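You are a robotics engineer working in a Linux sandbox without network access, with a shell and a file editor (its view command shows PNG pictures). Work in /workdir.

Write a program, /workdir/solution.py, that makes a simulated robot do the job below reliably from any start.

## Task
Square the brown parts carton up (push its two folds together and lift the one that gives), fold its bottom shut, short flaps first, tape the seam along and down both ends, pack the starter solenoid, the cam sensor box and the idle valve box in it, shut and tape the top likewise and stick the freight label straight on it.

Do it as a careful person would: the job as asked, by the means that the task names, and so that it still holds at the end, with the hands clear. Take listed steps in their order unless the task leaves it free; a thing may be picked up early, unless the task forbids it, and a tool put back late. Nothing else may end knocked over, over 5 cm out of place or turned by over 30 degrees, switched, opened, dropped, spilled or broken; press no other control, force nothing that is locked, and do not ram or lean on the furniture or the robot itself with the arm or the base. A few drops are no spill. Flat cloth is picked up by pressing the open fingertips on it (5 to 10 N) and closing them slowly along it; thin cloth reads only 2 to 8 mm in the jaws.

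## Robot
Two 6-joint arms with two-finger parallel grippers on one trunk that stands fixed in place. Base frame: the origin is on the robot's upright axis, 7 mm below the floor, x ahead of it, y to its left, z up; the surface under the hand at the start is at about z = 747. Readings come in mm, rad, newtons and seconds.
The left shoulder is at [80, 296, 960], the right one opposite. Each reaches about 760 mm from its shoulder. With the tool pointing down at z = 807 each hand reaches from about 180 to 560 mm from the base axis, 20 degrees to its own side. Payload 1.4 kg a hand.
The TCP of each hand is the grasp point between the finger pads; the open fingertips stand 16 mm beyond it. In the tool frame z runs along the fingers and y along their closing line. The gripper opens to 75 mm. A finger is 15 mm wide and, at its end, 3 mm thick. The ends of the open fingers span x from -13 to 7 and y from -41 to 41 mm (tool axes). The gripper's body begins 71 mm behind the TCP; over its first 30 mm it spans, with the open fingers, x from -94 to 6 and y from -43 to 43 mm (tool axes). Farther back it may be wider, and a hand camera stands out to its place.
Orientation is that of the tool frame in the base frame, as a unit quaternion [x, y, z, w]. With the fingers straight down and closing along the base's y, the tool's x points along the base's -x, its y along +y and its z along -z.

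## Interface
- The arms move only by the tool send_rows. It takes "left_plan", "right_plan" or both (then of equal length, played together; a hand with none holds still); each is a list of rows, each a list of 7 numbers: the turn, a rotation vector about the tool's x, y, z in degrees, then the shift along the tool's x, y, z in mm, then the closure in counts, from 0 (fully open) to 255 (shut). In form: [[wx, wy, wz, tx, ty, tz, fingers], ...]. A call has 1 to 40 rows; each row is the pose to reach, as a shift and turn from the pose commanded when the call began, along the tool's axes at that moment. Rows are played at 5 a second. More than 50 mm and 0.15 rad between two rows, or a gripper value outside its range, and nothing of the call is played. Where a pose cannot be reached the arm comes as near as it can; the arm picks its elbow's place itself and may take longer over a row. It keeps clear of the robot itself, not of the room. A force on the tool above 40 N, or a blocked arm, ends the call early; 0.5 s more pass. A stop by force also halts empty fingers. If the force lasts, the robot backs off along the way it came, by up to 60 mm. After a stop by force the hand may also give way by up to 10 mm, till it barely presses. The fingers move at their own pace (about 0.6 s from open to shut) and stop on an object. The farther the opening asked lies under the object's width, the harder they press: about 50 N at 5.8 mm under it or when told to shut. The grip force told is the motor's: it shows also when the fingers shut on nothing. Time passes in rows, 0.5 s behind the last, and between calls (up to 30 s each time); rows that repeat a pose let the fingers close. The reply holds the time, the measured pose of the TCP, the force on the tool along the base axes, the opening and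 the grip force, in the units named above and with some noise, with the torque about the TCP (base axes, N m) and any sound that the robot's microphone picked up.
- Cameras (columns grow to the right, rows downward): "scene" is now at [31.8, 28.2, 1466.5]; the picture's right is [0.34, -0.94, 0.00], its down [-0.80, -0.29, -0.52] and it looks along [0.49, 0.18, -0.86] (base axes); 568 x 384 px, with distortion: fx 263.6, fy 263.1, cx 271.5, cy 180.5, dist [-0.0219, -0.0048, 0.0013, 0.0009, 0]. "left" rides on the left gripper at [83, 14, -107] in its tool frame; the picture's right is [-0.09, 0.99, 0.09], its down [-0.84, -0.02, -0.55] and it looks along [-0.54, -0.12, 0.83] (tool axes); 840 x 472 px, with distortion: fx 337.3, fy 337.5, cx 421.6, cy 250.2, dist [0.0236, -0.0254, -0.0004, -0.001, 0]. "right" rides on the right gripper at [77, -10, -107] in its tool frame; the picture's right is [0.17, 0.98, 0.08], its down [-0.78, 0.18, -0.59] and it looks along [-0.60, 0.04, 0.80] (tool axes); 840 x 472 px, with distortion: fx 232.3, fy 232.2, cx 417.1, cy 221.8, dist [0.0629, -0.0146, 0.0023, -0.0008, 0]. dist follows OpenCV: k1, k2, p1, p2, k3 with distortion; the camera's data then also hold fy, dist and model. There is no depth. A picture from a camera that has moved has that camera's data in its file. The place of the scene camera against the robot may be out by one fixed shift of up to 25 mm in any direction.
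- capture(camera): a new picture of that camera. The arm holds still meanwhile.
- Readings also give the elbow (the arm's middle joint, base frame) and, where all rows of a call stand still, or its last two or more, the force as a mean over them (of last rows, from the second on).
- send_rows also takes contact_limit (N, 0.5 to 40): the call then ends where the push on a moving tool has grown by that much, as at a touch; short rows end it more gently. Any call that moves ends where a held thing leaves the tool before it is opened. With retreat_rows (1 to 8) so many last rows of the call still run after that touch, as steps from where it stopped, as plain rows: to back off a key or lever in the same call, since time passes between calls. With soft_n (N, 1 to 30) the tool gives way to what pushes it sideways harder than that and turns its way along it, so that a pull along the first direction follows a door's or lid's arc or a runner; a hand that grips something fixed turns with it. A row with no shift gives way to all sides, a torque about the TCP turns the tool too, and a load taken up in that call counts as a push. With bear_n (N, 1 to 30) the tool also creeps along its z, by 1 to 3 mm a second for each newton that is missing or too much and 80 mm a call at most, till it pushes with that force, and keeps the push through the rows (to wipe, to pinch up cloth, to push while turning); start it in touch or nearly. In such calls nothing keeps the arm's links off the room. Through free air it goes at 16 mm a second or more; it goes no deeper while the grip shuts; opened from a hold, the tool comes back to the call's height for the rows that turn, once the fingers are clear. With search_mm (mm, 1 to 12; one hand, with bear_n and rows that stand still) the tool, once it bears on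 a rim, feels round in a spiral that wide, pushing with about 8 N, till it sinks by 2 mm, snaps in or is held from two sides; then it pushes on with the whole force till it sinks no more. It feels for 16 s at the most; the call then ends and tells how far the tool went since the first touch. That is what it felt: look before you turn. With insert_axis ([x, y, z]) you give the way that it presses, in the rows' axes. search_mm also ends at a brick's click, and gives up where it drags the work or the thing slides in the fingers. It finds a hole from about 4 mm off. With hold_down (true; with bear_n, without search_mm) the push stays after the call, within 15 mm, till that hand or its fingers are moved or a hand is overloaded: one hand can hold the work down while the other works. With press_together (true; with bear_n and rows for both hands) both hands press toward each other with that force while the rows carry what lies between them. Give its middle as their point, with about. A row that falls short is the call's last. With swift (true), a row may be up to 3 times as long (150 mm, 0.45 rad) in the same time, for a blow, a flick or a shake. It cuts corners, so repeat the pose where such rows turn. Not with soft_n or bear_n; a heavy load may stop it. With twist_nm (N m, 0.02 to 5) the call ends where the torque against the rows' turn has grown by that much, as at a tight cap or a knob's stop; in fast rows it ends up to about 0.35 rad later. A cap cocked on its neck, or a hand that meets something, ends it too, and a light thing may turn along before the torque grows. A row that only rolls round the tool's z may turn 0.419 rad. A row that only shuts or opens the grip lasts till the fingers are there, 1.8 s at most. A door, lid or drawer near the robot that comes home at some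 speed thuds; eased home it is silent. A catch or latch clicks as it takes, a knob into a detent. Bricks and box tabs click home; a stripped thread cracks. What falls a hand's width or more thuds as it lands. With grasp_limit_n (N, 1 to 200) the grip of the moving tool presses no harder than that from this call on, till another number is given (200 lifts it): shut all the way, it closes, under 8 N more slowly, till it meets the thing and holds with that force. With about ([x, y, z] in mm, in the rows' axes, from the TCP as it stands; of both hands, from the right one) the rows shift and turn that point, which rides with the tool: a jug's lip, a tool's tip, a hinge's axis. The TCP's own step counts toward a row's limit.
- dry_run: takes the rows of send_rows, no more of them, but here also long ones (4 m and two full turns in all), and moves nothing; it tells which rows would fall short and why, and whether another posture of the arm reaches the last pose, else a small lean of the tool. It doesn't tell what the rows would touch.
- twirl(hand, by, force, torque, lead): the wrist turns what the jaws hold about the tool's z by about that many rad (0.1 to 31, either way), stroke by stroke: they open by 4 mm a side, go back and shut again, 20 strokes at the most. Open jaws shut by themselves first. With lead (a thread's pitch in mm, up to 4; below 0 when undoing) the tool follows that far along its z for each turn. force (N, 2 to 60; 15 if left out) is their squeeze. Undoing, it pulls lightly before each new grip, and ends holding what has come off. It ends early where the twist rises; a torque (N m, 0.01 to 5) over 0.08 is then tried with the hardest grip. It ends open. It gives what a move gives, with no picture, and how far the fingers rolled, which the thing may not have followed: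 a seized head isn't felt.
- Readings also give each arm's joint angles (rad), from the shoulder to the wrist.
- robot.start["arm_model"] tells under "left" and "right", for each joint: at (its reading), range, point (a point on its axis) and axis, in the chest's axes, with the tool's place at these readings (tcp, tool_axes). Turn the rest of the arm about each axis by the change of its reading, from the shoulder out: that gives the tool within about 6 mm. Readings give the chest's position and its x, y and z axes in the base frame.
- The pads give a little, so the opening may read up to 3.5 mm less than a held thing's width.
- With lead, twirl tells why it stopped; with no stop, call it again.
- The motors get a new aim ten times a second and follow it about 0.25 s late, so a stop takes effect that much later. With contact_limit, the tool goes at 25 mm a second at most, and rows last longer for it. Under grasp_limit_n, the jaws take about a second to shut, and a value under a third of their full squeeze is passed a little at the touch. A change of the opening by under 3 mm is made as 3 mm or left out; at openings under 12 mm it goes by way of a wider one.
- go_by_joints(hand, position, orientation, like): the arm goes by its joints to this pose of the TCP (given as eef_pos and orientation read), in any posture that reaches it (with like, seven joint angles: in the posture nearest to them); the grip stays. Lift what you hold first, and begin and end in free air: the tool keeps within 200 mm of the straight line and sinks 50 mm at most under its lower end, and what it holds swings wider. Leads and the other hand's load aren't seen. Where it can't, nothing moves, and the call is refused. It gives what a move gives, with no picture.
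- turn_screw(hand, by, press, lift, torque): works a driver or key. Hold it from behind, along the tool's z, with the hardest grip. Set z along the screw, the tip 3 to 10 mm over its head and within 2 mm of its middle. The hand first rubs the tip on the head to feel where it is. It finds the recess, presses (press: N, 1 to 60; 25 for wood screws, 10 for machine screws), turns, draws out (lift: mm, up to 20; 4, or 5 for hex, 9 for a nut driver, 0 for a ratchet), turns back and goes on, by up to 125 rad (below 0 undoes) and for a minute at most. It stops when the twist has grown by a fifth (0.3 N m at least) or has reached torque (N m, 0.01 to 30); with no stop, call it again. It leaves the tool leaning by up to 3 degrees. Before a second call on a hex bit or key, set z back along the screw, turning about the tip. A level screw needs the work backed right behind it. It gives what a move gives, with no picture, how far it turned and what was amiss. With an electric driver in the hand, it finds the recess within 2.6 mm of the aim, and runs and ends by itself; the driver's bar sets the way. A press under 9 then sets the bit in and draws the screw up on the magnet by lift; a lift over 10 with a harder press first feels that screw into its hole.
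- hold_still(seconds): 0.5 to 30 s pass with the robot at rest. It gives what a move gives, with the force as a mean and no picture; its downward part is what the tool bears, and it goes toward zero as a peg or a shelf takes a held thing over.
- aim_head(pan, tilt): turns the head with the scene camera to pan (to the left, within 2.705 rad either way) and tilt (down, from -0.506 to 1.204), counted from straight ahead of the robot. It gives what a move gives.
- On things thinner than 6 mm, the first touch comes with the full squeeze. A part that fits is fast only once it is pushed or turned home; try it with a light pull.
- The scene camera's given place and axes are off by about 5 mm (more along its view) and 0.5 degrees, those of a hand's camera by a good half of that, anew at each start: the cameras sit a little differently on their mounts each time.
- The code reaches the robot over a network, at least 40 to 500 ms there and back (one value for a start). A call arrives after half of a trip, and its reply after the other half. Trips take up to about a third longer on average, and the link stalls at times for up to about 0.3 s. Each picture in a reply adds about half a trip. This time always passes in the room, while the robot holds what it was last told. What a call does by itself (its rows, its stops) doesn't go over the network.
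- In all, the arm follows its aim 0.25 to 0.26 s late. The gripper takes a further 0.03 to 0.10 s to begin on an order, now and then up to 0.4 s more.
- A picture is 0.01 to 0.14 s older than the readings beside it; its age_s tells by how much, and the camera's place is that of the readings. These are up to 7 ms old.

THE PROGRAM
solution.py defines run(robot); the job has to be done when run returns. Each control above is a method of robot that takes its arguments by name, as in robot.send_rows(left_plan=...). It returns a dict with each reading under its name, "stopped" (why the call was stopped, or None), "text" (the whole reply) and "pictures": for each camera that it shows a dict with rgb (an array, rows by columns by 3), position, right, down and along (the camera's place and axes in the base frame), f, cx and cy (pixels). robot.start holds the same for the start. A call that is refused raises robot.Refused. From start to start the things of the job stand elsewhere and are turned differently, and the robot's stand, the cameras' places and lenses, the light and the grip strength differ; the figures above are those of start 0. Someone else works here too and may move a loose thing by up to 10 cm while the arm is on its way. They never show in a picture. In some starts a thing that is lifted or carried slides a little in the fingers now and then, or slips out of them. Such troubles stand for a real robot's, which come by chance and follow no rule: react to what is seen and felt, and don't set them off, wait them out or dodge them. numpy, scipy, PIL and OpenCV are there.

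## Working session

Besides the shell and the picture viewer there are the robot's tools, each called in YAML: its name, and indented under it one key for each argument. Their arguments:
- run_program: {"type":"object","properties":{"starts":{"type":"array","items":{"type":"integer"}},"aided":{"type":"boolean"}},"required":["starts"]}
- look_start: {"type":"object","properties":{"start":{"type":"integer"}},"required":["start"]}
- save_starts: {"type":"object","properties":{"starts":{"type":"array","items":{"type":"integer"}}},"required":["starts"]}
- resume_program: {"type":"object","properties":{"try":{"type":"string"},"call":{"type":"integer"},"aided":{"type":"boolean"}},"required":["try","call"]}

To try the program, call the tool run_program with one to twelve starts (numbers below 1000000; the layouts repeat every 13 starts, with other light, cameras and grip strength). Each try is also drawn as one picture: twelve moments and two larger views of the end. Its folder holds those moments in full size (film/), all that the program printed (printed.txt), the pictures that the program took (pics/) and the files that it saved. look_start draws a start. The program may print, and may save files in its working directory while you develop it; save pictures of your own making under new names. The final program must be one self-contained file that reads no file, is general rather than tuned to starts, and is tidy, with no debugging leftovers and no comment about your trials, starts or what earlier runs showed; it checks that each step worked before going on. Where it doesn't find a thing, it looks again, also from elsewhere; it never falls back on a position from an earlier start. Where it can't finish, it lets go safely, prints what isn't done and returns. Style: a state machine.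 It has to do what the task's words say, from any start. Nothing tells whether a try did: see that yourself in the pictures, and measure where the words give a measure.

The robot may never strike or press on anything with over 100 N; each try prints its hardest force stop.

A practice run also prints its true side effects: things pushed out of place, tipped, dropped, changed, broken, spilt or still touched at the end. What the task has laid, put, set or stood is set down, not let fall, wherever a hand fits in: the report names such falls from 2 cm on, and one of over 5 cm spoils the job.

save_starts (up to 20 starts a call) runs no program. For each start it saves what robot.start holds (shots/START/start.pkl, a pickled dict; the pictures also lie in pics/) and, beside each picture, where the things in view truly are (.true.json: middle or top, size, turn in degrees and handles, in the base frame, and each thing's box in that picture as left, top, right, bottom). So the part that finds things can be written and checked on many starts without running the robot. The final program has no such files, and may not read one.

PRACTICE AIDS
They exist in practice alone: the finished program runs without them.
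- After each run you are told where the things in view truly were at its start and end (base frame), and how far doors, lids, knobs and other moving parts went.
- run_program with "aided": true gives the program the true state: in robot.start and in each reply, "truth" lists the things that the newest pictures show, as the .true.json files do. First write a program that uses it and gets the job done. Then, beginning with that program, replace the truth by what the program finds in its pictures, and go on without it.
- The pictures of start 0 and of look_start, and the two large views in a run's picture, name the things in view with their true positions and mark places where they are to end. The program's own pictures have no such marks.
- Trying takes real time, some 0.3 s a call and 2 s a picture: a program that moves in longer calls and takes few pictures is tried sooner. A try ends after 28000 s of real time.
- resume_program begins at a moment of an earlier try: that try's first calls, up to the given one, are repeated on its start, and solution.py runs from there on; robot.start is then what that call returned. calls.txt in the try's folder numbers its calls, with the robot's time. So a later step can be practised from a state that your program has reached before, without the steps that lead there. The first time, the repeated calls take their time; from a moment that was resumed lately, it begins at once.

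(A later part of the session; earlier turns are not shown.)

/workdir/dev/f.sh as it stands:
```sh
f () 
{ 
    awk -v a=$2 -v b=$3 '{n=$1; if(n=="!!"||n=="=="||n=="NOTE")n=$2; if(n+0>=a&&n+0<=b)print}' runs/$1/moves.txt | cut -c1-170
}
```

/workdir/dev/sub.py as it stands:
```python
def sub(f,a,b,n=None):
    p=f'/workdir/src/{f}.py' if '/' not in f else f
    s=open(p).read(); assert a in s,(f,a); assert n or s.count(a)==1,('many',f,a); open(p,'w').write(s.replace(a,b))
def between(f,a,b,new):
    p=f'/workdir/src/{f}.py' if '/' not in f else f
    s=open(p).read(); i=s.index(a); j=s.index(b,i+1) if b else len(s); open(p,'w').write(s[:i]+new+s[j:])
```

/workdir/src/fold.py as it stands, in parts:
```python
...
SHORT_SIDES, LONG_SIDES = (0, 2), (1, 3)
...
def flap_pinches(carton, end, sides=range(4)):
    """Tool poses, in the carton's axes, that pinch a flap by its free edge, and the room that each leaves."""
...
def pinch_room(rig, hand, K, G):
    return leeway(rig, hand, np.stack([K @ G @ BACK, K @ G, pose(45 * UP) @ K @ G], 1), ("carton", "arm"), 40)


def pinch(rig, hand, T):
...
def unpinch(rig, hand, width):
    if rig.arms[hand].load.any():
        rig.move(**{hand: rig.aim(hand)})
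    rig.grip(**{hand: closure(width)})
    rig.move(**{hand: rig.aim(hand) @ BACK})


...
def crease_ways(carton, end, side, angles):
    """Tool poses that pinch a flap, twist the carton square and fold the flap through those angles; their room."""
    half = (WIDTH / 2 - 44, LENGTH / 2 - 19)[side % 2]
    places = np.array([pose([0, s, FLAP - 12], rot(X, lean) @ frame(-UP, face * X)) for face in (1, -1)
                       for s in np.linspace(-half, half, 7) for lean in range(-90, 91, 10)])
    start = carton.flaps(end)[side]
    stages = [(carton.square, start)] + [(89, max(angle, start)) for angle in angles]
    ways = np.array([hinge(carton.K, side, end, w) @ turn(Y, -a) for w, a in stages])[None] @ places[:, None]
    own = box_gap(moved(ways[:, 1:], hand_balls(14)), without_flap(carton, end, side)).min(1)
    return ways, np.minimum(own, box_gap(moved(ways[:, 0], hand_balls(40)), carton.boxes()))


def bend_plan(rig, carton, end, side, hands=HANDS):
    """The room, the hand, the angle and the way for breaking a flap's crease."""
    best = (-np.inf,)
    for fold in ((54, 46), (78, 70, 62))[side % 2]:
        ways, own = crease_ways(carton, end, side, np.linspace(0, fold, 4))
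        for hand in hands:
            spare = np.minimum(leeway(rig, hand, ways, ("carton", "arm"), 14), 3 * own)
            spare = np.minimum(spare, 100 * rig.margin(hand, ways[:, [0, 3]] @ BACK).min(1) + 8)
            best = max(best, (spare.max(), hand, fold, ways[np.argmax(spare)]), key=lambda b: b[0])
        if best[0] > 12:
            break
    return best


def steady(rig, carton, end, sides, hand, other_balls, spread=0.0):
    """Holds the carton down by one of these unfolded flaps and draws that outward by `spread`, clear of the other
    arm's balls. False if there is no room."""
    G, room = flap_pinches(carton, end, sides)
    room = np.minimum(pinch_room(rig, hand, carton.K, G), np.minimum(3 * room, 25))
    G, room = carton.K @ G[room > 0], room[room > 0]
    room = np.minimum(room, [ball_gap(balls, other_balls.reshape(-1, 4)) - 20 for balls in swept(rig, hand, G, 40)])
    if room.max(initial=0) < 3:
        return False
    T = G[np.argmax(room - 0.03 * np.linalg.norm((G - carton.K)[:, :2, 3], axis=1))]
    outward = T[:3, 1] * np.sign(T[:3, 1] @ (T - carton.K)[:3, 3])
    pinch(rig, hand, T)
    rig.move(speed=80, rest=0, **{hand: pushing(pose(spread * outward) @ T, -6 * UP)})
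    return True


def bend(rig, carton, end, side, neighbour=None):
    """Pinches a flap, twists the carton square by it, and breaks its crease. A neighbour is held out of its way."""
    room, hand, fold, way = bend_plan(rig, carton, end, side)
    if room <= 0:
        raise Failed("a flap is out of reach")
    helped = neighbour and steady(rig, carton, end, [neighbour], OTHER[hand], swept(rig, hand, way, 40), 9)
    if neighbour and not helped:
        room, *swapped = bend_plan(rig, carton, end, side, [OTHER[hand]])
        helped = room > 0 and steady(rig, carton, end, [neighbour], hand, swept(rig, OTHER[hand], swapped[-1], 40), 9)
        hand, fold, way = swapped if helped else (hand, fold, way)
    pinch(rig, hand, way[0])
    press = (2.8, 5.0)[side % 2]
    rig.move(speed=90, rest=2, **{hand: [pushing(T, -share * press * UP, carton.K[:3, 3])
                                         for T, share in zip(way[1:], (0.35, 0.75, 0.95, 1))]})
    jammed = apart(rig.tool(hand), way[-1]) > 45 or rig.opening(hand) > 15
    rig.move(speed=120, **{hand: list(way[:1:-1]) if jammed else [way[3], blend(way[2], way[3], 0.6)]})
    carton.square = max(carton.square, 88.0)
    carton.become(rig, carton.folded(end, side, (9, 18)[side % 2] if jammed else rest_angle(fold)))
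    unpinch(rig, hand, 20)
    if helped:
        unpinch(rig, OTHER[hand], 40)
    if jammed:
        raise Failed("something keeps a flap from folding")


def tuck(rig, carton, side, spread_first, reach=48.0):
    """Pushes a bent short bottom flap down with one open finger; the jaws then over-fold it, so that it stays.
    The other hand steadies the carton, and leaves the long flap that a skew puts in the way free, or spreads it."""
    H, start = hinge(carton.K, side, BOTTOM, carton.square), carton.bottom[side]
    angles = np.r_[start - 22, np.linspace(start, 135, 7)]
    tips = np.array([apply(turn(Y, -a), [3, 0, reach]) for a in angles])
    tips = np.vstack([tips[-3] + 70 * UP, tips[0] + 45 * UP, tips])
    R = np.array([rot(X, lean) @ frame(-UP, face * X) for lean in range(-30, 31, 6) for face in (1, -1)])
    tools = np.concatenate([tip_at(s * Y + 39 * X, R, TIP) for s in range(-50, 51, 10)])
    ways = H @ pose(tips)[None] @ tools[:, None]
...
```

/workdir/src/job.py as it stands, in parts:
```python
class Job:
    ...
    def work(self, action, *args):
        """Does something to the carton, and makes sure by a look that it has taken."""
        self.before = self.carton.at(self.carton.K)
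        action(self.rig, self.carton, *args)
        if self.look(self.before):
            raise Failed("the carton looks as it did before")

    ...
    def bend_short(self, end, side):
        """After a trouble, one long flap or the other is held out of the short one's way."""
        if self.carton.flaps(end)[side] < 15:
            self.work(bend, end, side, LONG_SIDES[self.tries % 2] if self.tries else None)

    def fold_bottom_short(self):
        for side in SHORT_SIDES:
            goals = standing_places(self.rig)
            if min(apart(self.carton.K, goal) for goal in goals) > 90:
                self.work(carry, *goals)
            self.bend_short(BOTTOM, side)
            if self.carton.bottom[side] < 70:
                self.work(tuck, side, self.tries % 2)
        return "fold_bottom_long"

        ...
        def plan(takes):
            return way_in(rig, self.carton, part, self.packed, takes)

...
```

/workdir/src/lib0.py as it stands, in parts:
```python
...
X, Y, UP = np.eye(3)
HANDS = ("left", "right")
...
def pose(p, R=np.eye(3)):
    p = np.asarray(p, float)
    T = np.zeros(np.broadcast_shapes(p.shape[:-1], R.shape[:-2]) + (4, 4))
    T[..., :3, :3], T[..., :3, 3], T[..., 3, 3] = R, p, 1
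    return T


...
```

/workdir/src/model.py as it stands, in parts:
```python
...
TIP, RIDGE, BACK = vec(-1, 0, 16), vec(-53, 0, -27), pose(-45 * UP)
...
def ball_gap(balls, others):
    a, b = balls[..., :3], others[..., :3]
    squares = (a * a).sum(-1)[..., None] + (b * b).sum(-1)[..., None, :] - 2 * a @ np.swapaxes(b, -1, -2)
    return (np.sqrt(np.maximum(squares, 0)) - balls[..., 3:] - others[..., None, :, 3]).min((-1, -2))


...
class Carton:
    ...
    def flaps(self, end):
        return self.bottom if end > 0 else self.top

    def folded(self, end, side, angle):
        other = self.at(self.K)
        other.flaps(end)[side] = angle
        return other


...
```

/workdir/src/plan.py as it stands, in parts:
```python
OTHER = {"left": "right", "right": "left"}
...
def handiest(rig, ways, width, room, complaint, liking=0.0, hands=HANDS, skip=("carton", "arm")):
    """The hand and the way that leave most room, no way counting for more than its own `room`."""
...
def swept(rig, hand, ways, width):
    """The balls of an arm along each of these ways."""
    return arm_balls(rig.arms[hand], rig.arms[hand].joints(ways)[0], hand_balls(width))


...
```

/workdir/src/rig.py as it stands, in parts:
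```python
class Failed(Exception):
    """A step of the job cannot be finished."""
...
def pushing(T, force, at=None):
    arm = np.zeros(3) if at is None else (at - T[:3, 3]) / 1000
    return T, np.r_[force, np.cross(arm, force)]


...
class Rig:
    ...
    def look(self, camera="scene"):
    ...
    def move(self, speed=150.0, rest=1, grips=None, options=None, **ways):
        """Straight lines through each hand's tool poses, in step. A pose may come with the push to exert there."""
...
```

```bash
cd /workdir && . dev/f.sh; f 112_start114 89 125; ls runs/112_start114/pics | head -30
```

```text
89  seen 0 [471 -98 113] d [-1 0 -1] 77 [0 0 0 0] [87] | W=78  |[569 -79 875] y112 t90
== 89 fold_bottom_short 0 199 s cpu 1
89 bend 1 0
  90 travel<reach_for_carton r[391 1 1030] d[-2 -1 -1] r[0 0 0] F[-1 -2 -1] o40.6
  92 pinch<bend r[412 7 994] d[-3 0 2] r[0 0 0] F[-1 0 0] o40.6
  93 pinch<bend r[412 7 994] d[-3 1 2] r[0 0 0] F[0 0 0] o2.5
  94 bend<bend_short r[457 -30 1028] d[21 17 64] r[4 -16 3] F[2 4 14] o16.2
  95 bend<bend_short r[457 3 1037] d[34 19 49] r[5 -13 3] F[0 1 4] o2.8
  96 unpinch<bend r[426 -14 995] d[3 2 6] r[0 -1 0] F[-1 0 0] o19.9
  97 unpinch<bend r[409 -35 1025] d[2 1 -1] r[0 0 0] F[-1 0 0] o19.9
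!! 97 something keeps a flap from folding @ bend<bend_short<fold_bottom_short<step
== 97 fold_bottom_short 1 220 s cpu 1
  98 withdraw<step l[324 415 1000] d[1 -2 -4] r[0 0 0] F[0 1 1] o0.0 r[409 -35 1024] d[2 1 -1] r[0 0 0] F[0 0 -1] o19.9
  99 withdraw<step r[408 -35 1027] d[2 1 2] r[0 0 0] F[0 0 -1] o39.8
  100 back_off<withdraw r[393 -55 1116] d[0 -1 1] r[0 0 0] F[2 2 2] o39.8
  101 travel<park r[147 -594 1005] d[-3 0 0] r[0 0 0] F[0 2 -2] o39.8
102  seen 0 [492 -107 115] d [21 -9 2] 87 [9 0 0 0] [77 77] | W=88  |[583 -70 875] y114 t90
102 bend 1 0
102 steady 1
  103 travel<reach_for_carton r[420 -31 1034] d[2 0 4] r[0 -1 0] F[1 0 1] o39.8
  105 pinch<bend r[437 -19 996] d[0 -2 4] r[0 0 0] F[-3 -2 -1] o39.8
  106 pinch<bend r[443 -19 1000] d[6 -2 8] r[-1 -3 1] F[1 1 6] o3.4
  107 bend<bend_short r[478 -43 1023] d[23 15 59] r[3 -16 2] F[2 4 14] o13.7
  108 bend<bend_short r[468 -13 1028] d[27 14 40] r[4 -12 3] F[-1 0 4] o2.8
  109 unpinch<bend r[446 -23 995] d[5 4 6] r[0 -2 1] F[2 1 1] o19.9
  110 unpinch<bend r[425 -45 1021] d[-1 2 -5] r[0 1 0] F[-1 0 -1] o19.9
!! 110 something keeps a flap from folding @ bend<bend_short<fold_bottom_short<step
== 110 fold_bottom_short 2 250 s cpu 2
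  111 withdraw<step l[324 415 1000] d[1 -2 -4] r[0 0 0] F[0 1 0] o0.0 r[425 -45 1021] d[-1 2 -4] r[0 0 0] F[0 0 0] o19.9
  112 withdraw<step r[425 -45 1023] d[-1 2 -3] r[0 0 0] F[1 1 1] o39.8
  113 back_off<withdraw r[409 -66 1111] d[0 -1 0] r[0 0 0] F[-3 0 -3] o39.8
  114 travel<park r[148 -595 1006] d[-1 -1 0] r[0 0 0] F[-1 2 -2] o39.8
115  seen 0 [495 -127 105] d [2 -20 -10] 92 [9 0 0 0] [75 82] |  |[588 -97 875] y105 t90
115 bend 1 0
115 steady 1
  116 travel<reach_for_carton r[439 -44 1030] d[3 -1 0] r[0 -1 0] F[2 1 1] o39.8
  118 pinch<bend r[457 -31 994] d[1 0 3] r[0 0 0] F[0 0 0] o39.8
  119 pinch<bend r[462 -34 998] d[6 -4 6] r[-2 -3 0] F[0 0 4] o3.1
  120 bend<bend_short r[493 -62 1019] d[26 10 55] r[1 -16 1] F[3 3 14] o14.8
  121 bend<bend_short r[485 -30 1025] d[27 10 37] r[2 -11 2] F[1 0 3] o2.8
  122 unpinch<bend r[460 -38 993] d[2 1 4] r[0 -1 0] F[-1 0 -1] o19.9
  123 unpinch<bend r[442 -58 1024] d[3 -1 -2] r[0 0 0] F[0 0 0] o19.9
!! 123 something keeps a flap from folding @ bend<bend_short<fold_bottom_short<step
== 123 fold_bottom_short 3 281 s cpu 3
  124 withdraw<step l[324 415 1000] d[1 -2 -4] r[0 0 0] F[0 1 0] o0.0 r[442 -58 1024] d[3 -1 -2] r[0 0 0] F[0 0 0] o19.9
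  125 withdraw<step r[442 -58 1025] d[3 -1 -1] r[0 0 0] F[1 0 0] o39.8
115_scene.json
115_scene.png
116_scene.json
116_scene.png
118_scene.json
118_scene.png
131_scene.json
131_scene.png
133_scene.json
133_scene.png
145_scene.json
145_scene.png
147_scene.json
147_scene.png
159_scene.json
159_scene.png
161_scene.json
161_scene.png
173_scene.json
173_scene.png
175_scene.json
175_scene.png
187_scene.json
187_scene.png
189_scene.json
189_scene.png
198_scene.json
198_scene.png
200_scene.json
200_scene.png
```

View /workdir/runs/112_start114/film.png

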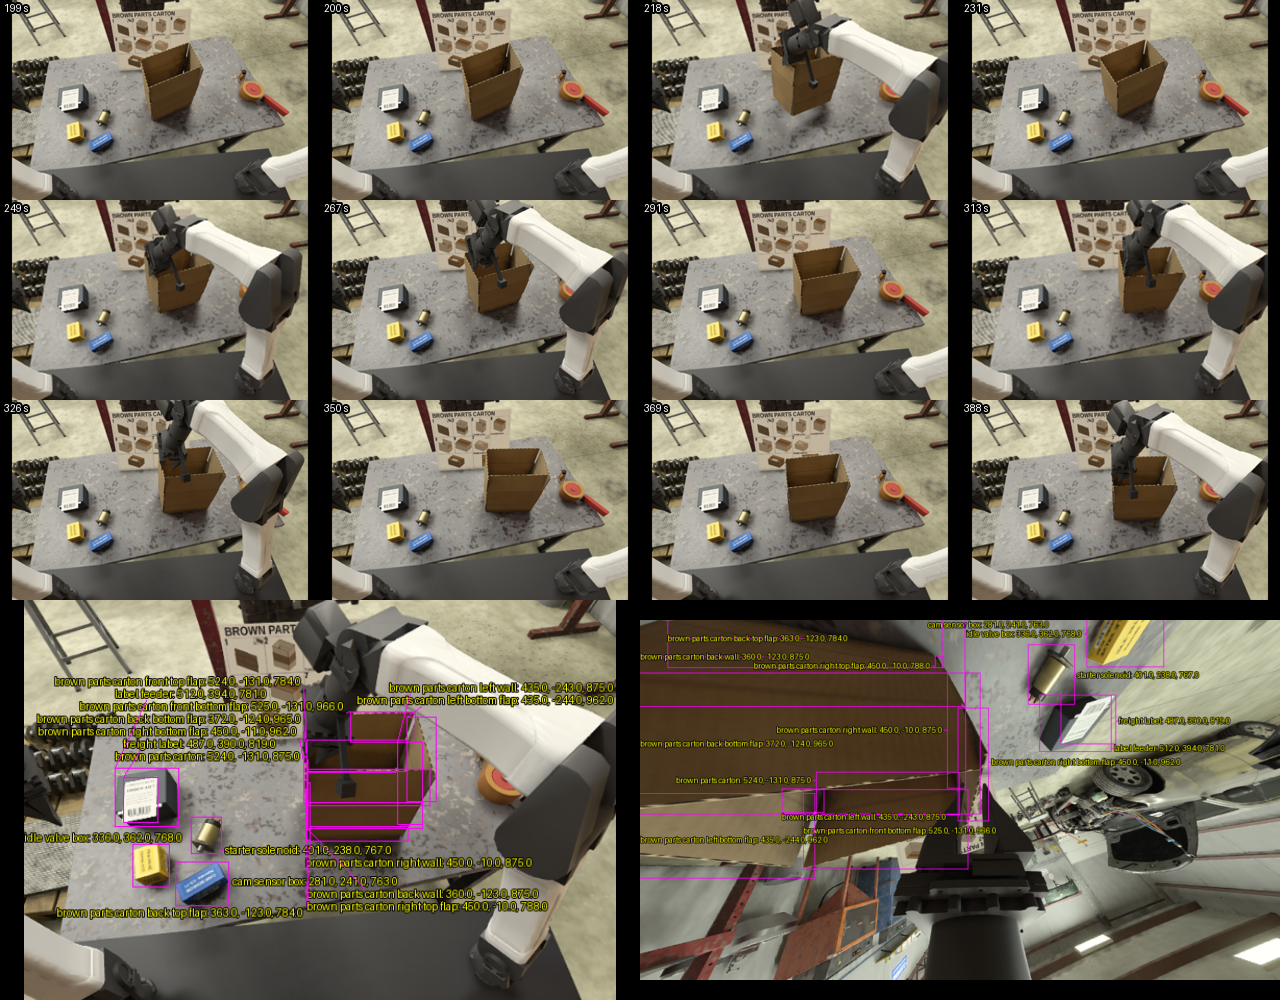

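```bash
cd /workdir && cat > /tmp/v.py <<'E'
import cv2,numpy as np,glob
D='runs/112_start114/pics/'
ims=[cv2.resize(cv2.imread(D+f'{n}_scene.png')[40:240,230:430],None,fx=3,fy=3,interpolation=cv2.INTER_CUBIC) for n in (115,131,159,198)]
cv2.imwrite('/tmp/a.png',np.vstack([np.hstack(ims[:2]),np.hstack(ims[2:])]))
E
python3 /tmp/v.py; ls runs/112_start114/film
```

```text
00_199s.png
01_200s.png
02_218s.png
03_231s.png
04_249s.png
05_267s.png
06_291s.png
07_313s.png
08_326s.png
09_350s.png
10_369s.png
11_388s.png
```

View /tmp/a.png

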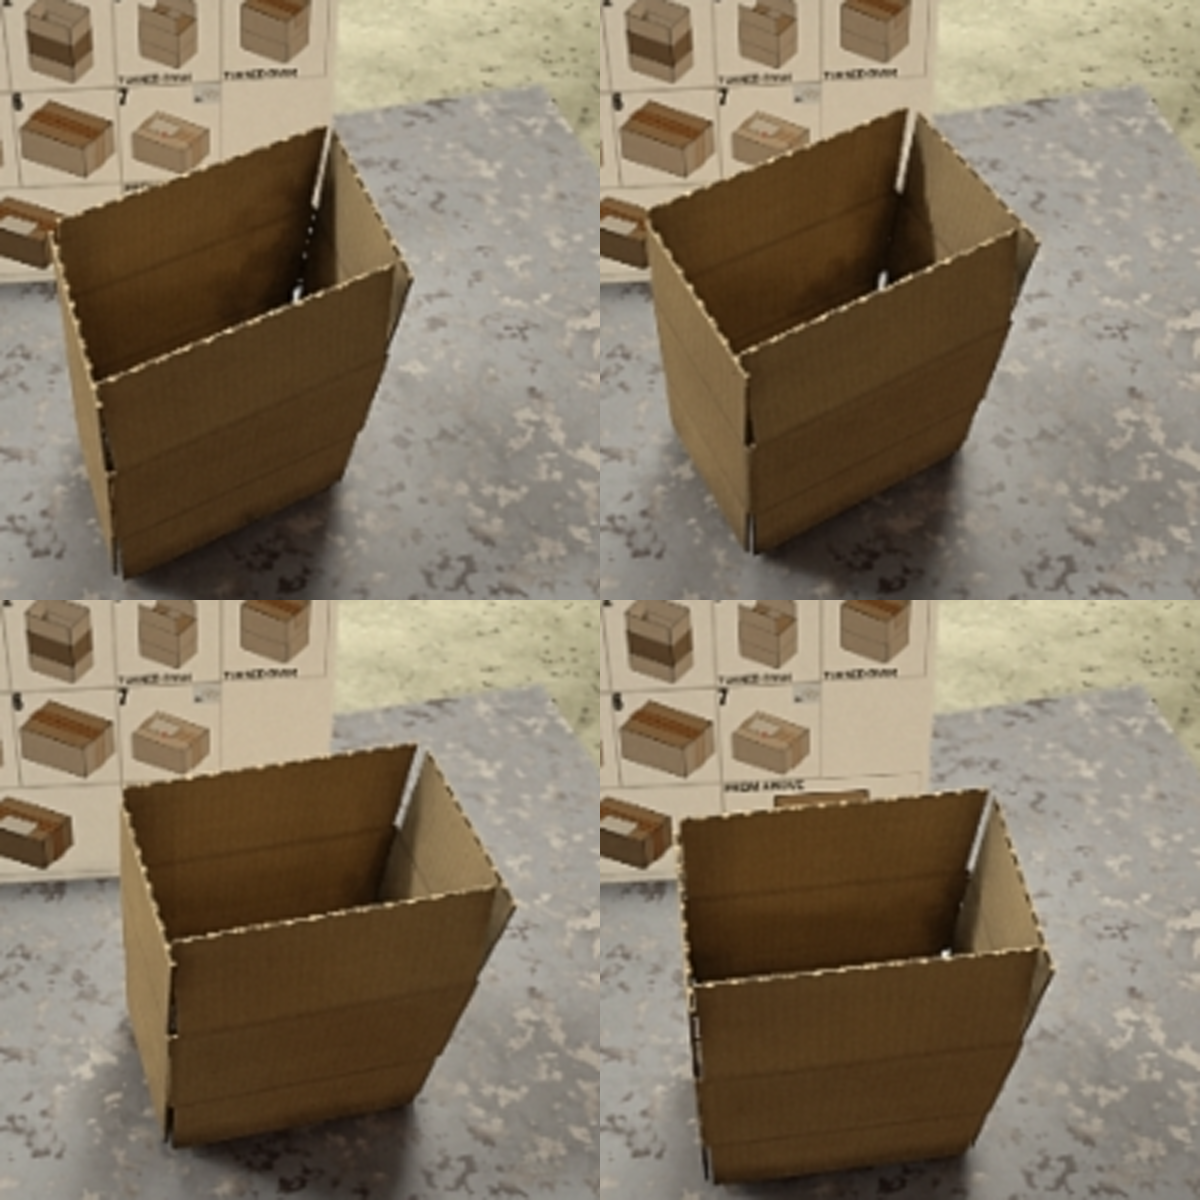

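```bash
cd /workdir && sed -n '/^def relook/,/^def reach_for/p' src/find.py && sed -n '/^def fit_carton/,/^def coverage/p' src/find.py && sed -n '/^def pushing/,/^$/p' src/*.py; grep -l "bend 1.*" runs/10[358]_start*/log.txt | wc -l; grep -c "keeps a flap" runs/09[5-9]*/log.txt runs/10*/log.txt | grep -v ':0'
```

```text
def relook(rig, carton, *others):
    """Parks the arms and brings the carton and the things up to date. Of other shapes that the carton may have,
    the one that fits best is taken; gives its number, 0 for the expected one."""
    park(rig)
    view, shades, arms = sight = survey(rig)
    found = card_map(rig, *sight)
    fits = [fit_carton(found, fit_carton(found, shape)[0]) for shape in (carton, *others)]
    for doubtful, reach in ((0.7, 160), (0.55, 400)):
        if max(share for _, share in fits) < doubtful:
            fits = [seek_carton(rig, found, shape, reach, near) for shape, near in zip((carton, *others), fits)]
    best = int(np.argmax([share + 0.05 * (k == 0) for k, (_, share) in enumerate(fits)]))
    if fits[best][1] < 0.5:
        raise Failed("the carton does not look as it should")
    carton.become(rig, fits[best][0])
    rig.card_seen = found[1]
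    for thing in list(rig.things.values()):
        likely = np.where(arms | covered(rig, view, ["carton"]), np.nan, thing.paint(shades))
        if thing.lost:
            seek(rig, thing, *sight)
        elif thing.turns and thing.presence(view, likely) < 0.75 * thing.plainness:
            near = silhouette(view, [apply(T, CORNERS * np.add(size, (300, 300, 0))) for T, size in thing.boxes(thing.P)])
            seek(rig, thing, view, shades, arms | (near == 0))
    return best


def reach_for_carton(rig, hand, T, grip):
def fit_carton(found, carton):
    """The carton as the map shows it, and the share of its outline that fits."""
    flaps = np.r_[carton.bottom, carton.top]
    skew = 0 if carton.square < 5 or carton.bottom.min() > 80 else 8 if carton.bottom.max() < 15 else 3
    spread = np.r_[25, 25, 8, skew, 5 * ((flaps > 15) & (flaps < 80))]
    free = spread > 0

    def changed(x):
        d = np.zeros(12)
        d[free] = x
        rise = WIDTH / 2 * abs(carton.K[2, 1]) * (sind(carton.square + d[3]) - sind(carton.square))
        return Carton(pose(rise * UP) @ carton.shifted(*d[:3]), carton.square + d[3], carton.bottom + d[4:8], carton.top + d[8:])

    x, share = fit_outline([found], lambda x: box_edges(changed(x).boxes()), np.zeros(free.sum()), spread[free])
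    return changed(x), share


def search_carton(rig, found, carton, reach, swing):
    """The carton shifted and turned to where most of it is card-coloured."""
    (x, y, z), (view, likely) = carton.K[:3, 3], found
    boxes = carton.boxes(pose([0, 0, z - rig.table], carton.K[:3, :3]))
    points = outline_balls([(T, 0.9 * np.array(size)) for T, size in boxes])[::2, :3]
    points[:, 2] = 12 * np.round(points[:, 2] / 12)
    marks = [(np.nan_to_num(likely, nan=0.3), np.mean(points[:, 2] == level), points[points[:, 2] == level])
             for level in np.unique(points[:, 2])]
    _, place = search(view, rig.table, (x - reach, x + reach, y - reach, y + reach), range(-swing, swing + 1, 4), marks)
    return carton.at(carton.shifted(*(place - [x, y, 0])))


def find_flat_carton(rig, view, shades, arms):
    """The flat carton, searched for on the bench before the robot, its bottom flaps toward the robot."""
    found = card_map(rig, view, shades, arms)
    carton = search_carton(rig, found, opened(rig, (450, -80, -90), 2), 240, 60)
    for _ in range(2):
        carton, share = fit_carton(found, carton)
    if share < 0.5:
        raise Failed("the flat carton is nowhere to be seen")
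    carton.become(rig, carton)
    rig.card_seen = found[1]
    return carton


def coverage(found, carton):
def pushing(T, force, at=None):
    arm = np.zeros(3) if at is None else (at - T[:3, 3]) / 1000
    return T, np.r_[force, np.cross(arm, force)]

35
runs/105_start109/log.txt:2
runs/108_start114/log.txt:1
```

```bash
cd /workdir && grep -n -B9 -A14 -m1 "keeps a flap" runs/105_start109/log.txt | cut -c1-170; tail -1 runs/105_start109/log.txt
```

```text
30-127  seen 0 [432 -118 107] d [-8 2 3] 86 [88 0 24 0] [82 81] |  |[524 -103 864] y105 t90
31-127 tuck 2
32-127 steady 1
33-146  seen 0 [422 -114 109] d [-10 4 2] 80 [88 0 88 0] [89 89] |  |[515 -105 864] y106 t90
34-== 146 fold_bottom_long 0 359 s cpu 32
35-146  place settle [480 -105 144] 16
36-146 carry [480 -105 144]
37-157  seen 0 [490 -109 143] d [10 -4 -1] 84 [88 0 88 0] [88] |  |[550 -50 864] y143 t90
38-157 bend 1 1
39:!! 165 something keeps a flap from folding @ bend<fold_long<fold_bottom_long<step
40-== 165 fold_bottom_long 1 407 s cpu 35
41-170  seen 0 [468 -130 119] d [-22 -21 -25] 85 [88 20 88 0] [51 85] |  |[555 -101 864] y116 t90
42-170  place settle [480 -105 144] 16
43-170 carry [480 -105 144]
44-181  seen 0 [494 -121 145] d [14 -16 1] 81 [88 17 88 0] [92] |  |[555 -63 864] y145 t90
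45-181 press_shut 1 1
46-!! 185 a long flap does not shut @ press_shut<fold_long<fold_bottom_long<step
47-== 185 fold_bottom_long 2 453 s cpu 38
48-190  seen 0 [524 -87 136] d [31 33 -9] 88 [88 12 88 0] [89 87] |  |[593 -33 864] y135 t90
49-190  place settle [480 -105 144] 16
50-190 carry [480 -105 144]
51-201  seen 0 [499 -118 142] d [19 -13 -2] 88 [88 12 88 0] [90] |  |[559 -56 864] y141 t90
52-201 bend 1 1
53-!! 209 something keeps a flap from folding @ bend<fold_long<fold_bottom_long<step
END 219 fold_bottom_long 553 s cpu 68
```

```bash
cd /workdir && grep -n "crease_ways" src/*.py && cat > /tmp/e.py <<'E'
exec(open('/workdir/dev/sub.py').read())
sub('fold','def bend_plan(rig, carton, end, side, hands=HANDS):','def bend_plan(rig, carton, end, side):')
sub('fold',"""np.linspace(0, fold, 4))
        for hand in hands:""","""np.maximum(np.linspace(0, fold, 4), carton.flaps(end)[side]))
        for hand in HANDS:""")
sub('fold',"[(89, max(angle, start)) for angle in angles]","[(89, angle) for angle in angles]")
between('fold','    helped = neighbour and steady','    pinch(rig, hand, way[0])','')
sub('fold','''def bend(rig, carton, end, side, neighbour=None):
    """Pinches a flap, twists the carton square by it, and breaks its crease. A neighbour is held out of its way."""''','''def bend(rig, carton, end, side):
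    """Pinches a flap, twists the carton square by it, and breaks its crease."""''')
sub('fold',"""    if helped:
        unpinch(rig, OTHER[hand], 40)
    if jammed:
        raise Failed("something keeps a flap from folding")
""",'''    if jammed:
        raise Failed("something keeps a flap from folding")


def flare(rig, carton, end, side):
    """Bends a long flap a little outward, in case it leans in the short ones' way."""
    ways, own = crease_ways(carton.folded(end, side, 8), end, side, (0, -10, -20, 0))
    ways = np.concatenate([ways[:, :1] @ BACK, ways], 1)
    hand, (_, first, *way, last) = handiest(rig, ways, 40, 3 * own, "a long flap is out of reach")
    pinch(rig, hand, first)
    rig.move(speed=60, **{hand: [pushing(T, -5 * UP, carton.K[:3, 3]) for T in way + way[-1:]] + [last]})
    unpinch(rig, hand, 40)
''')
between('job','''        """After a trouble, one long flap or''','    def fold_bottom_short','''        """A short flap that would not fold is tried again with one long flap or the other bent out of its way."""
        if 0 < self.carton.flaps(end)[side] < 15:
            flare(self.rig, self.carton, end, LONG_SIDES[1 - self.tries % 2])
            self.look()
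        if self.carton.flaps(end)[side] < 15:
            self.work(bend, end, side)

''')
E
python3 /tmp/e.py; cat src/top.py; sed -n '/    def move/,/    def swing/p' src/rig.py
```

```text
src/fold.py:214:def crease_ways(carton, end, side, angles):
src/fold.py:230:        ways, own = crease_ways(carton, end, side, np.linspace(0, fold, 4))
src/top.py:41:    ways, own = crease_ways(Carton(carton.K, 90, carton.bottom, (100, 0, 100, 0)), TOP, side, (0, 18, 35, 50, 64))
def sliding(K, goal, weight):
    """The force and the moment that it takes to slide a carton of that weight from K toward the goal."""
    twist = np.r_[(goal - K)[:2, 3], 75 * math.radians(wrap(heading(goal[:3, 0]) - heading(K[:3, 0])))]
    twist *= 0.25 * weight / max(np.linalg.norm(twist), 8)
    return vec(*twist[:2], 0), 0.075 * twist[2] * UP


def tow(rig, carton, goal):
    """Slides the carton by a long flap, an unfolded one if it can, as far toward the goal as one grip allows."""
    end, weight = (BOTTOM, 3.0) if carton.K[2, 2] > 0 else (TOP, 10.0)
    G, room = flap_pinches(carton, end, LONG_SIDES)
    liking = (1 - np.abs(G[:, 0, 3]) / 250) * np.where(np.abs(G[:, 2, 1]) < sind(15), 1, 0.1)
    best = (0,)
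    for share in (1, 0.7, 0.45, 0.25):
        Ks = np.array([blend(carton.K, goal, s) for s in np.linspace(0, share, 5)])
        ways = np.concatenate([(Ks[0] @ G @ BACK)[:, None], Ks[None] @ G[:, None], (Ks[-1] @ G @ BACK)[:, None]], 1)
        for hand in HANDS:
            spare = np.minimum(np.minimum(leeway(rig, hand, ways, ("carton", "arm"), 40), 3 * room), 25)
            spare *= share * liking
            best = max(best, (spare.max(), hand, G[np.argmax(spare)], Ks), key=lambda b: b[0])
    if not best[0]:
        raise Failed("no long flap of the carton is within reach")
    _, hand, G, Ks = best
    pinch(rig, hand, carton.K @ G)
    force, moment = sliding(carton.K, Ks[-1], weight)
    keys = [pushing(K @ G, force, K[:3, 3]) for K in Ks]
    rig.move(speed=80, rest=2, **{hand: [(T, load + np.r_[0, 0, 0, moment]) for T, load in keys]})
    rig.move(speed=80, **{hand: rig.tool(hand)})
    carton.become(rig, carton.at(Ks[-1]))
    unpinch(rig, hand, 40)


def latch_plan(rig, carton, side, holder):
    """How one hand lays its fingers' ridge on both short top flaps while the other folds a long flap over them."""
    H, folder = hinge(carton.K, side, TOP), OTHER[holder]
    holds = np.concatenate([H @ pose([-across, 0, -12]) @ ridge_tools([way + yaw for way in (90, -90) for yaw in range(-24, 25, 12)])
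                            for across in (92, 104, 116)])
    holds = np.stack([pose(lift * UP) @ holds for lift in (90, 45, 0)], 1)
    flaps = carton_boxes(carton.K, (None,) * 4, [None if s in SHORT_SIDES else 35 * (s == side) for s in range(4)])
    held = np.minimum(leeway(rig, holder, holds, ("carton", "arm"), 0), 3 * box_gap(swept(rig, holder, holds, 0), flaps).min(1) + 6)
    ways, own = crease_ways(Carton(carton.K, 90, carton.bottom, (100, 0, 100, 0)), TOP, side, (0, 18, 35, 50, 64))
    folded = np.minimum(leeway(rig, folder, ways, ("carton", "arm"), 14), 3 * own)
    a, b = np.argsort(-held)[:15], np.argsort(-folded)[:40]
    holding, folding = swept(rig, holder, holds[a], 0).reshape(len(a), 1, -1, 4), swept(rig, folder, ways[b, 3], 3)
    room = np.minimum(np.minimum(held[a, None], folded[b]), ball_gap(holding, folding[None]) - 15)
    i, j = np.unravel_index(room.argmax(), room.shape)
    return room.max(), side, holder, holds[a[i]], ways[b[j]]


def best_latch(rig, carton):
    return max((latch_plan(rig, carton, side, holder) for side in LONG_SIDES if carton.top[side] < 15 for holder in HANDS),
               key=lambda plan: plan[0])


def latching_rooms(rig, carton):
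    yield footing(rig, carton.boxes())
    yield on_bench(rig, *carton.K[:2, 3]) - 60
    for side in SHORT_SIDES:
        if carton.top[side] < 15:
            yield bend_plan(rig, carton, TOP, side)[0]
    yield best_latch(rig, carton)[0]


def latch(rig, carton):
    """Catches both short top flaps under a long one."""
    room, side, holder, holds, way = best_latch(rig, carton)
    if room <= 0:
        raise Failed("the hands have no room to hold the top flaps")
    folder = OTHER[holder]
    pinch(rig, folder, way[0])
    travel(rig, holder, holds[0], SHUT, rest=0)
    rig.move(speed=70, rest=2, **{holder: [holds[1], pushing(holds[2], -4 * UP, apply(holds[2], RIDGE))]})
    keys = [pushing(T, -press * UP, carton.K[:3, 3]) for T, press in zip(way[1:], (0, 1, 2, 3, 3))]
    rig.move(speed=80, rest=2, **{folder: keys[:3]})
    carton.top[::2] = 86
    rig.move(speed=90, **{holder: list(holds[::-1])})
    park(rig, holder)
    rig.move(speed=80, rest=2, **{folder: keys[3:]})
    rig.move(speed=120, **{folder: [way[4], way[3]]})
    carton.become(rig, carton.folded(TOP, side, rest_angle(64)))
    unpinch(rig, folder, 20)
    def move(self, speed=150.0, rest=1, grips=None, options=None, **ways):
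        """Straight lines through each hand's tool poses, in step. A pose may come with the push to exert there."""
        ways = {h: [k if isinstance(k, tuple) else (k, np.zeros(6)) for k in (w if isinstance(w, list) else [w])]
                for h, w in ways.items()}
        last = {h: (self.aim(h), self.arms[h].load) for h in ways}
        paths, leads = {h: [] for h in ways}, {}
        for k in range(max(map(len, ways.values()))):
            goal = {h: w[min(k, len(w) - 1)] for h, w in ways.items()}
            length = max(apart(last[h][0], goal[h][0]) + 6 * np.linalg.norm((goal[h][1] - last[h][1])[:3])
                         + 30 * np.linalg.norm((goal[h][1] - last[h][1])[3:]) for h in ways)
            count = max(1, math.ceil(length / (speed / 5)))
            for h in ways:
                for s in np.arange(1, count + 1) / count:
                    T, load = blend(last[h][0], goal[h][0], s), (1 - s) * last[h][1] + s * goal[h][1]
                    q, margin = self.arms[h].joints(T)
                    if margin < -0.03:
                        raise Failed(f"a pose is out of the {h} hand's reach")
                    leads[h] = self.arms[h].lead_for(q, load)
                    paths[h].append(q + leads[h])
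            last = goal
        for h in ways:
            self.arms[h].load, self.arms[h].lead = last[h][1], leads[h]
        self.play({h: p + p[-1:] * rest for h, p in paths.items()}, grips, **(options or {}))

    def swing(self, rest=1, grips=None, step=44.0, **goals):
```

```bash
cd /workdir && ./mk runs/108_start114/ck_088.pkl UNTIL=tape_bottom TRIES=6
```

```text
(no output)
```

resume_program:
  try: "108_start114"
  call: 88
  aided: true

```text
start 114: the program ran to its end; ended at 447 s after 105 calls; force stops 0; side effects: none; picture: runs/113_start114/film.png
truly, at the start (base frame, mm): brown parts carton middle [407.0, 10.0, 745.0], turned -108.0 degrees; starter solenoid middle [401.0, 238.0, 767.0], turned -20.0 degrees; brown parts carton inside top [364.0, 24.0, 827.0], turned -108.0 degrees; cam sensor box middle [281.0, 241.0, 763.0], turned 118.0 degrees; idle valve box middle [336.0, 362.0, 768.0], turned -166.0 degrees; freight label middle [487.0, 390.0, 819.0], turned -82.0 degrees; brown parts carton back bottom flap middle [271.0, -114.0, 755.0], turned to 0.0 degrees (shut 90.0, open 0.0); brown parts carton front bottom flap middle [320.0, 38.0, 745.0], turned to 0.0 degrees (shut 90.0, open 0.0); brown parts carton left bottom flap middle [334.0, 70.0, 752.0], turned to 0.0 degrees (shut 90.0, open 0.0); brown parts carton back wall middle [358.0, -142.0, 755.0], turned to 178.0 degrees (shut 90.0, open 0.0); brown parts carton left wall middle [417.0, 43.0, 752.0], turned to 2.0 degrees (shut 90.0, open 0.0); brown parts carton back top flap middle [444.0, -170.0, 755.0], turned to 0.0 degrees (shut 90.0, open 0.0); brown parts carton front top flap middle [494.0, -18.0, 745.0], turned to 0.0 degrees (shut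 90.0, open 0.0); brown parts carton left top flap middle [501.0, 16.0, 752.0], turned to 0.0 degrees (shut 90.0, open 0.0); label feeder middle [512.0, 394.0, 781.0], turned -82.0 degrees
truly, at the end (base frame, mm): brown parts carton middle [580.0, -159.0, 875.0], turned 127.0 degrees; starter solenoid middle [401.0, 238.0, 767.0], turned -20.0 degrees; cam sensor box middle [281.0, 241.0, 763.0], turned 118.0 degrees; idle valve box middle [336.0, 362.0, 768.0], turned -166.0 degrees; freight label middle [487.0, 390.0, 819.0], turned -82.0 degrees; brown parts carton right bottom flap middle [449.0, -122.0, 962.0], turned to 0.8 degrees (shut 90.0, open 0.0); brown parts carton back bottom flap middle [467.0, -265.0, 965.0], turned to 13.6 degrees (shut 90.0, open 0.0); brown parts carton right wall middle [449.0, -122.0, 875.0], turned to 95.7 degrees (shut 90.0, open 0.0); brown parts carton front bottom flap middle [580.0, -159.0, 966.0], turned to -1.2 degrees (shut 90.0, open 0.0); brown parts carton back wall middle [460.0, -271.0, 875.0], turned to 84.3 degrees (shut 90.0, open 0.0); brown parts carton left bottom flap middle [591.0, -308.0, 962.0], turned to -1.4 degrees (shut 90.0, open 0.0); brown parts carton right top flap middle [449.0, -122.0, 788.0], turned to -0.1 degrees (shut 90.0, open 0.0); brown parts carton back top flap middle [460.0, -270.0, 784.0], turned to 0.8 degrees (shut 90.0, open 0.0); brown parts carton front top flap middle [580.0, -159.0, 784.0], turned to -0.0 degrees (shut 90.0, open 0.0); label feeder middle [512.0, 394.0, 781.0], turned -82.0 degrees; brown parts carton left top flap middle [591.0, -308.0, 788.0], turned to -1.3 degrees (shut 90.0, open 0.0)
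truly, parts that move: brown parts carton back bottom flap turns from 90 (shut) to 0 (open) degrees: 0 at the start, 0 to 19.1 on the way, 13.6 at the end; brown parts carton front bottom flap turns from 90 (shut) to 0 (open) degrees: 0 at the start, -3.3 to 7.8 on the way, -1.2 at the end; brown parts carton left bottom flap turns from 90 (shut) to 0 (open) degrees: 0 at the start, -7 to 0.4 on the way, -1.4 at the end; brown parts carton back wall turns from 90 (shut) to 0 (open) degrees: 178 at the start, 58.2 to 178 on the way, 84.3 at the end; brown parts carton left wall turns from 90 (shut) to 0 (open) degrees: 2 at the start, 2 to 121.8 on the way, 95.7 at the end; brown parts carton back top flap turns from 90 (shut) to 0 (open) degrees: 0 at the start, -0.9 to 11.8 on the way, 0.8 at the end; brown parts carton front top flap turns from 90 (shut) to 0 (open) degrees: 0 at the start, -3.7 to 1.4 on the way, -0 at the end; brown parts carton left top flap turns from 90 (shut) to 0 (open) degrees: 0 at the start, -1.5 to 0 on the way, -1.3 at the end
Trouble in folding the short bottom flaps: something keeps a flap from folding.
Trouble in folding the short bottom flaps: something keeps a flap from folding.
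Trouble in folding the short bottom flaps: something keeps a flap from folding.
Trouble in folding the short bottom flaps: something keeps a flap from folding.
Trouble in folding the short bottom flaps: something is in the left hand's way.
Trouble in folding the short bottom flaps: something keeps a flap from folding.
```

```bash
cd /workdir && cat runs/113_start114/log.txt | cut -c1-170; grep flare runs/113_start114/moves.txt
```

```text
89  seen 0 [471 -98 113] d [-1 0 -1] 77 [0 0 0 0] [87] | W=78  |[569 -79 875] y112 t90
== 89 fold_bottom_short 0 199 s cpu 1
89 bend 1 0
!! 97 something keeps a flap from folding @ bend<bend_short<fold_bottom_short<step
== 97 fold_bottom_short 1 220 s cpu 1
102  seen 0 [493 -104 118] d [22 -7 5] 86 [9 0 0 0] [73 71] | W=87  |[583 -65 875] y118 t90
111  seen 0 [488 -91 138] d [-5 13 20] 84 [9 0 0 0] [83] |  |[563 -30 875] y137 t90
111 bend 1 0
!! 119 something keeps a flap from folding @ bend<bend_short<fold_bottom_short<step
== 119 fold_bottom_short 2 272 s cpu 2
124  seen 0 [493 -115 129] d [5 -24 -9] 92 [9 0 0 0] [77 79] |  |[569 -56 875] y128 t90
133  seen 0 [499 -111 131] d [6 4 2] 87 [9 0 0 0] [83] |  |[578 -55 875] y130 t90
133 bend 1 0
!! 141 something keeps a flap from folding @ bend<bend_short<fold_bottom_short<step
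== 141 fold_bottom_short 3 324 s cpu 3
146  seen 0 [497 -134 125] d [-1 -23 -6] 93 [9 0 0 0] [80 79] |  |[575 -77 875] y124 t90
155  seen 0 [492 -131 132] d [-5 3 7] 84 [9 0 0 0] [87] |  |[571 -76 875] y132 t90
155 bend 1 0
!! 163 something keeps a flap from folding @ bend<bend_short<fold_bottom_short<step
== 163 fold_bottom_short 4 377 s cpu 5
168  seen 0 [501 -148 129] d [9 -17 -4] 90 [9 0 0 0] [84 78] |  |[578 -91 875] y128 t90
!! 171 something is in the left hand's way @ pinch<flare<bend_short<fold_bottom_short
== 171 fold_bottom_short 5 394 s cpu 5
176  seen 1 [488 -181 136] d [-13 -33 7] 77 [9 0 0 0] [43 71] |  |[566 -127 875] y136 t90
185  seen 0 [500 -196 136] d [11 -15 0] 78 [9 0 0 0] [45] |  |[577 -140 875] y136 t90
185 bend 1 0
!! 193 something keeps a flap from folding @ bend<bend_short<fold_bottom_short<step
END 193 fold_bottom_short 447 s cpu 8
  105 pinch<flare l[411 -105 996] d[-1 0 1] r[0 0 0] F[0 1 0] o40.0
  106 pinch<flare l[411 -106 997] d[-1 -1 2] r[0 0 0] F[-2 2 1] o2.5
  107 flare<bend_short l[405 -112 994] d[0 1 -2] r[0 0 0] F[-1 1 0] o2.5
  108 unpinch<flare l[405 -112 994] d[0 1 -1] r[0 0 0] F[-1 0 1] o39.5
  109 unpinch<flare l[390 -84 1026] d[1 -2 2] r[0 0 0] F[0 -1 0] o39.5
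  127 pinch<flare l[527 -42 996] d[0 1 2] r[0 0 0] F[-1 0 0] o39.5
  128 pinch<flare l[527 -42 997] d[0 0 2] r[0 0 0] F[-1 1 0] o2.5
  129 flare<bend_short l[540 -38 997] d[3 1 1] r[0 0 1] F[1 0 1] o2.5
  130 unpinch<flare l[538 -39 995] d[1 1 -1] r[0 0 1] F[1 0 1] o39.5
  131 unpinch<flare l[513 -13 1017] d[0 -4 -1] r[0 0 0] F[1 0 0] o39.5
  149 pinch<flare l[424 -149 996] d[2 4 1] r[0 0 0] F[-1 2 -1] o39.5
  150 pinch<flare l[424 -152 999] d[2 1 4] r[-1 0 0] F[1 0 0] o2.5
  151 flare<bend_short l[412 -153 995] d[1 0 -1] r[0 0 0] F[0 0 0] o2.5
  152 unpinch<flare l[412 -153 995] d[1 0 -1] r[0 0 0] F[0 0 1] o39.5
  153 unpinch<flare l[393 -127 1024] d[2 -2 -1] r[0 0 0] F[1 -1 0] o39.5
  171 pinch<flare l[543 -77 1011] d[5 2 16] r[-2 -2 1] F[0 1 1] o39.5
!! 171 something is in the left hand's way @ pinch<flare<bend_short<fold_bottom_short
  179 pinch<flare r[427 -217 997] d[0 3 2] r[0 0 0] F[0 0 1] o39.8
  180 pinch<flare r[427 -219 997] d[0 1 2] r[-1 0 0] F[0 0 0] o2.5
  181 flare<bend_short r[430 -243 997] d[-1 -3 2] r[-1 0 0] F[1 -1 0] o2.5
  182 unpinch<flare r[431 -241 997] d[1 -2 1] r[0 0 0] F[1 0 -1] o39.5
  183 unpinch<flare r[402 -212 1016] d[0 0 -2] r[0 0 0] F[0 0 -1] o39.5
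```

```bash
cd /workdir && cat > /tmp/e.py <<'E'
exec(open('/workdir/dev/sub.py').read())
between('fold','def flare(','def tuck(','''def flare(rig, carton, end, spread=24.0):
    """Pulls the long flaps apart, in case one leans in the short ones' way."""
    plans = []
    for sides in (LONG_SIDES, LONG_SIDES[::-1]):
        (A, a), (B, b) = (holds(rig, carton, end, [side], hand) for side, hand in zip(sides, HANDS))
        if len(a) and len(b):
            right = swept(rig, "right", B[::2], 40)
            gap = np.array([ball_gap(left, right) for left in swept(rig, "left", A[::2], 40)])
            room = np.minimum(np.minimum(a[::2, None], b[::2]), gap - 45)
            room -= 0.1 * np.abs((A[::2, None] - B[::2])[..., :3, 3] @ carton.K[:3, 0])
            i, j = np.unravel_index(room.argmax(), room.shape)
            plans.append((room.max(), {"left": A[2 * i], "right": B[2 * j]}))
    room, pinches = max(plans, key=lambda plan: plan[0], default=(0, None))
    if room > 0:
        for hand, T in pinches.items():
            pinch(rig, hand, T)
        rig.move(speed=40, **{hand: [pose(spread * outward(carton, T)) @ T] * 3 + [T] for hand, T in pinches.items()})
        for hand in HANDS:
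            unpinch(rig, hand, 40)


''')
sub('fold','''def steady(''','''def holds(rig, carton, end, sides, hand):
    """The poses at which a hand can pinch these flaps, and their room."""
    G, room = flap_pinches(carton, end, sides)
    room = np.minimum(pinch_room(rig, hand, carton.K, G), np.minimum(3 * room, 25))
    return carton.K @ G[room > 0], room[room > 0]


def outward(carton, T):
    return T[:3, 1] * np.sign(T[:3, 1] @ (T - carton.K)[:3, 3])


def steady(''')
sub('fold','''    G, room = flap_pinches(carton, end, sides)
    room = np.minimum(pinch_room(rig, hand, carton.K, G), np.minimum(3 * room, 25))
    G, room = carton.K @ G[room > 0], room[room > 0]
''','''    G, room = holds(rig, carton, end, sides, hand)
''')
sub('fold',"    outward = T[:3, 1] * np.sign(T[:3, 1] @ (T - carton.K)[:3, 3])\n","")
sub('fold',"pose(spread * outward) @ T","pose(spread * outward(carton, T)) @ T")
sub('job',"flare(self.rig, self.carton, end, LONG_SIDES[1 - self.tries % 2])","flare(self.rig, self.carton, end)")
sub('job',"with one long flap or the other bent out of its way","with the long flaps bent out of its way")
E
python3 /tmp/e.py; grep -n "holds\b" src/*.py | cut -c1-110 | head -30; grep -n "outward" src/*.py | cut -c1-100
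```

```text
src/fold.py:64:    u, holds = rot(UP, front[2]) @ X, {h: squaring_hold(rig, front, h)[0] for h in HANDS}
src/fold.py:67:        return [pushing(T @ holds[hand], *push) for T, *push in (fold_push(rig, front, hand, *s
src/fold.py:240:def holds(rig, carton, end, sides, hand):
src/fold.py:254:    G, room = holds(rig, carton, end, sides, hand)
src/fold.py:286:        (A, a), (B, b) = (holds(rig, carton, end, [side], hand) for side, hand in zip(sides, H
src/fold.py:316:    holds = [([s for s in (2 - side, 3 - side) if carton.bottom[s] < 15], 0), ([side + 1], 9)]
src/fold.py:318:                   for sides, spread in (holds[::-1] if spread_first else holds))
src/pack.py:88:    """Lets what the hand holds bear on what is under it, and opens by that much."""
src/rig.py:47:        """Notes what the hand holds: balls round it, its weight and its centre of mass, all in 
src/rig.py:52:        """How far the soft joints' command has to lead for the hand to bear what it holds and t
src/tape.py:224:    holds = np.array([flap_hold(S, *place) for place in ((45, 3, 34), (45, 0), (100, 3), (155,
src/tape.py:225:    yield leeway(rig, "left", holds[None], ("carton", "gun", "arm"), 50)[0]
src/tape.py:226:    holding = arm_balls(rig.arms["left"], rig.arms["left"].joints(holds)[0], hand_balls(50))
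src/tape.py:261:        """Moves the roller while the left hand, if it holds the carton, pushes back. True if 
src/top.py:36:    holds = np.concatenate([H @ pose([-across, 0, -12]) @ ridge_tools([way + yaw for way in (90,
src/top.py:38:    holds = np.stack([pose(lift * UP) @ holds for lift in (90, 45, 0)], 1)
src/top.py:40:    held = np.minimum(leeway(rig, holder, holds, ("carton", "arm"), 0), 3 * box_gap(swept(rig, h
src/top.py:44:    holding, folding = swept(rig, holder, holds[a], 0).reshape(len(a), 1, -1, 4), swept(rig, fol
src/top.py:47:    return room.max(), side, holder, holds[a[i]], ways[b[j]]
src/top.py:66:    room, side, holder, holds, way = best_latch(rig, carton)
src/top.py:71:    travel(rig, holder, holds[0], SHUT, rest=0)
src/top.py:72:    rig.move(speed=70, rest=2, **{holder: [holds[1], pushing(holds[2], -4 * UP, apply(holds[2], 
src/top.py:76:    rig.move(speed=90, **{holder: list(holds[::-1])})
src/fold.py:247:def outward(carton, T):
src/fold.py:252:    """Holds the carton down by one of these unfolded flaps and draws that outward b
src/fold.py:260:    rig.move(speed=80, rest=0, **{hand: pushing(pose(spread * outward(carton, T)) @ 
src/fold.py:298:        rig.move(speed=40, **{hand: [pose(spread * outward(carton, T)) @ T] * 3 + [T
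```

```bash
cd /workdir && sed -i 's/def holds(/def flap_grips(/; s/= holds(rig/= flap_grips(rig/; s/(holds(rig/(flap_grips(rig/' src/fold.py && ./mk runs/108_start114/ck_088.pkl UNTIL=fold_bottom_long TRIES=3
```

```text
(no output)
```

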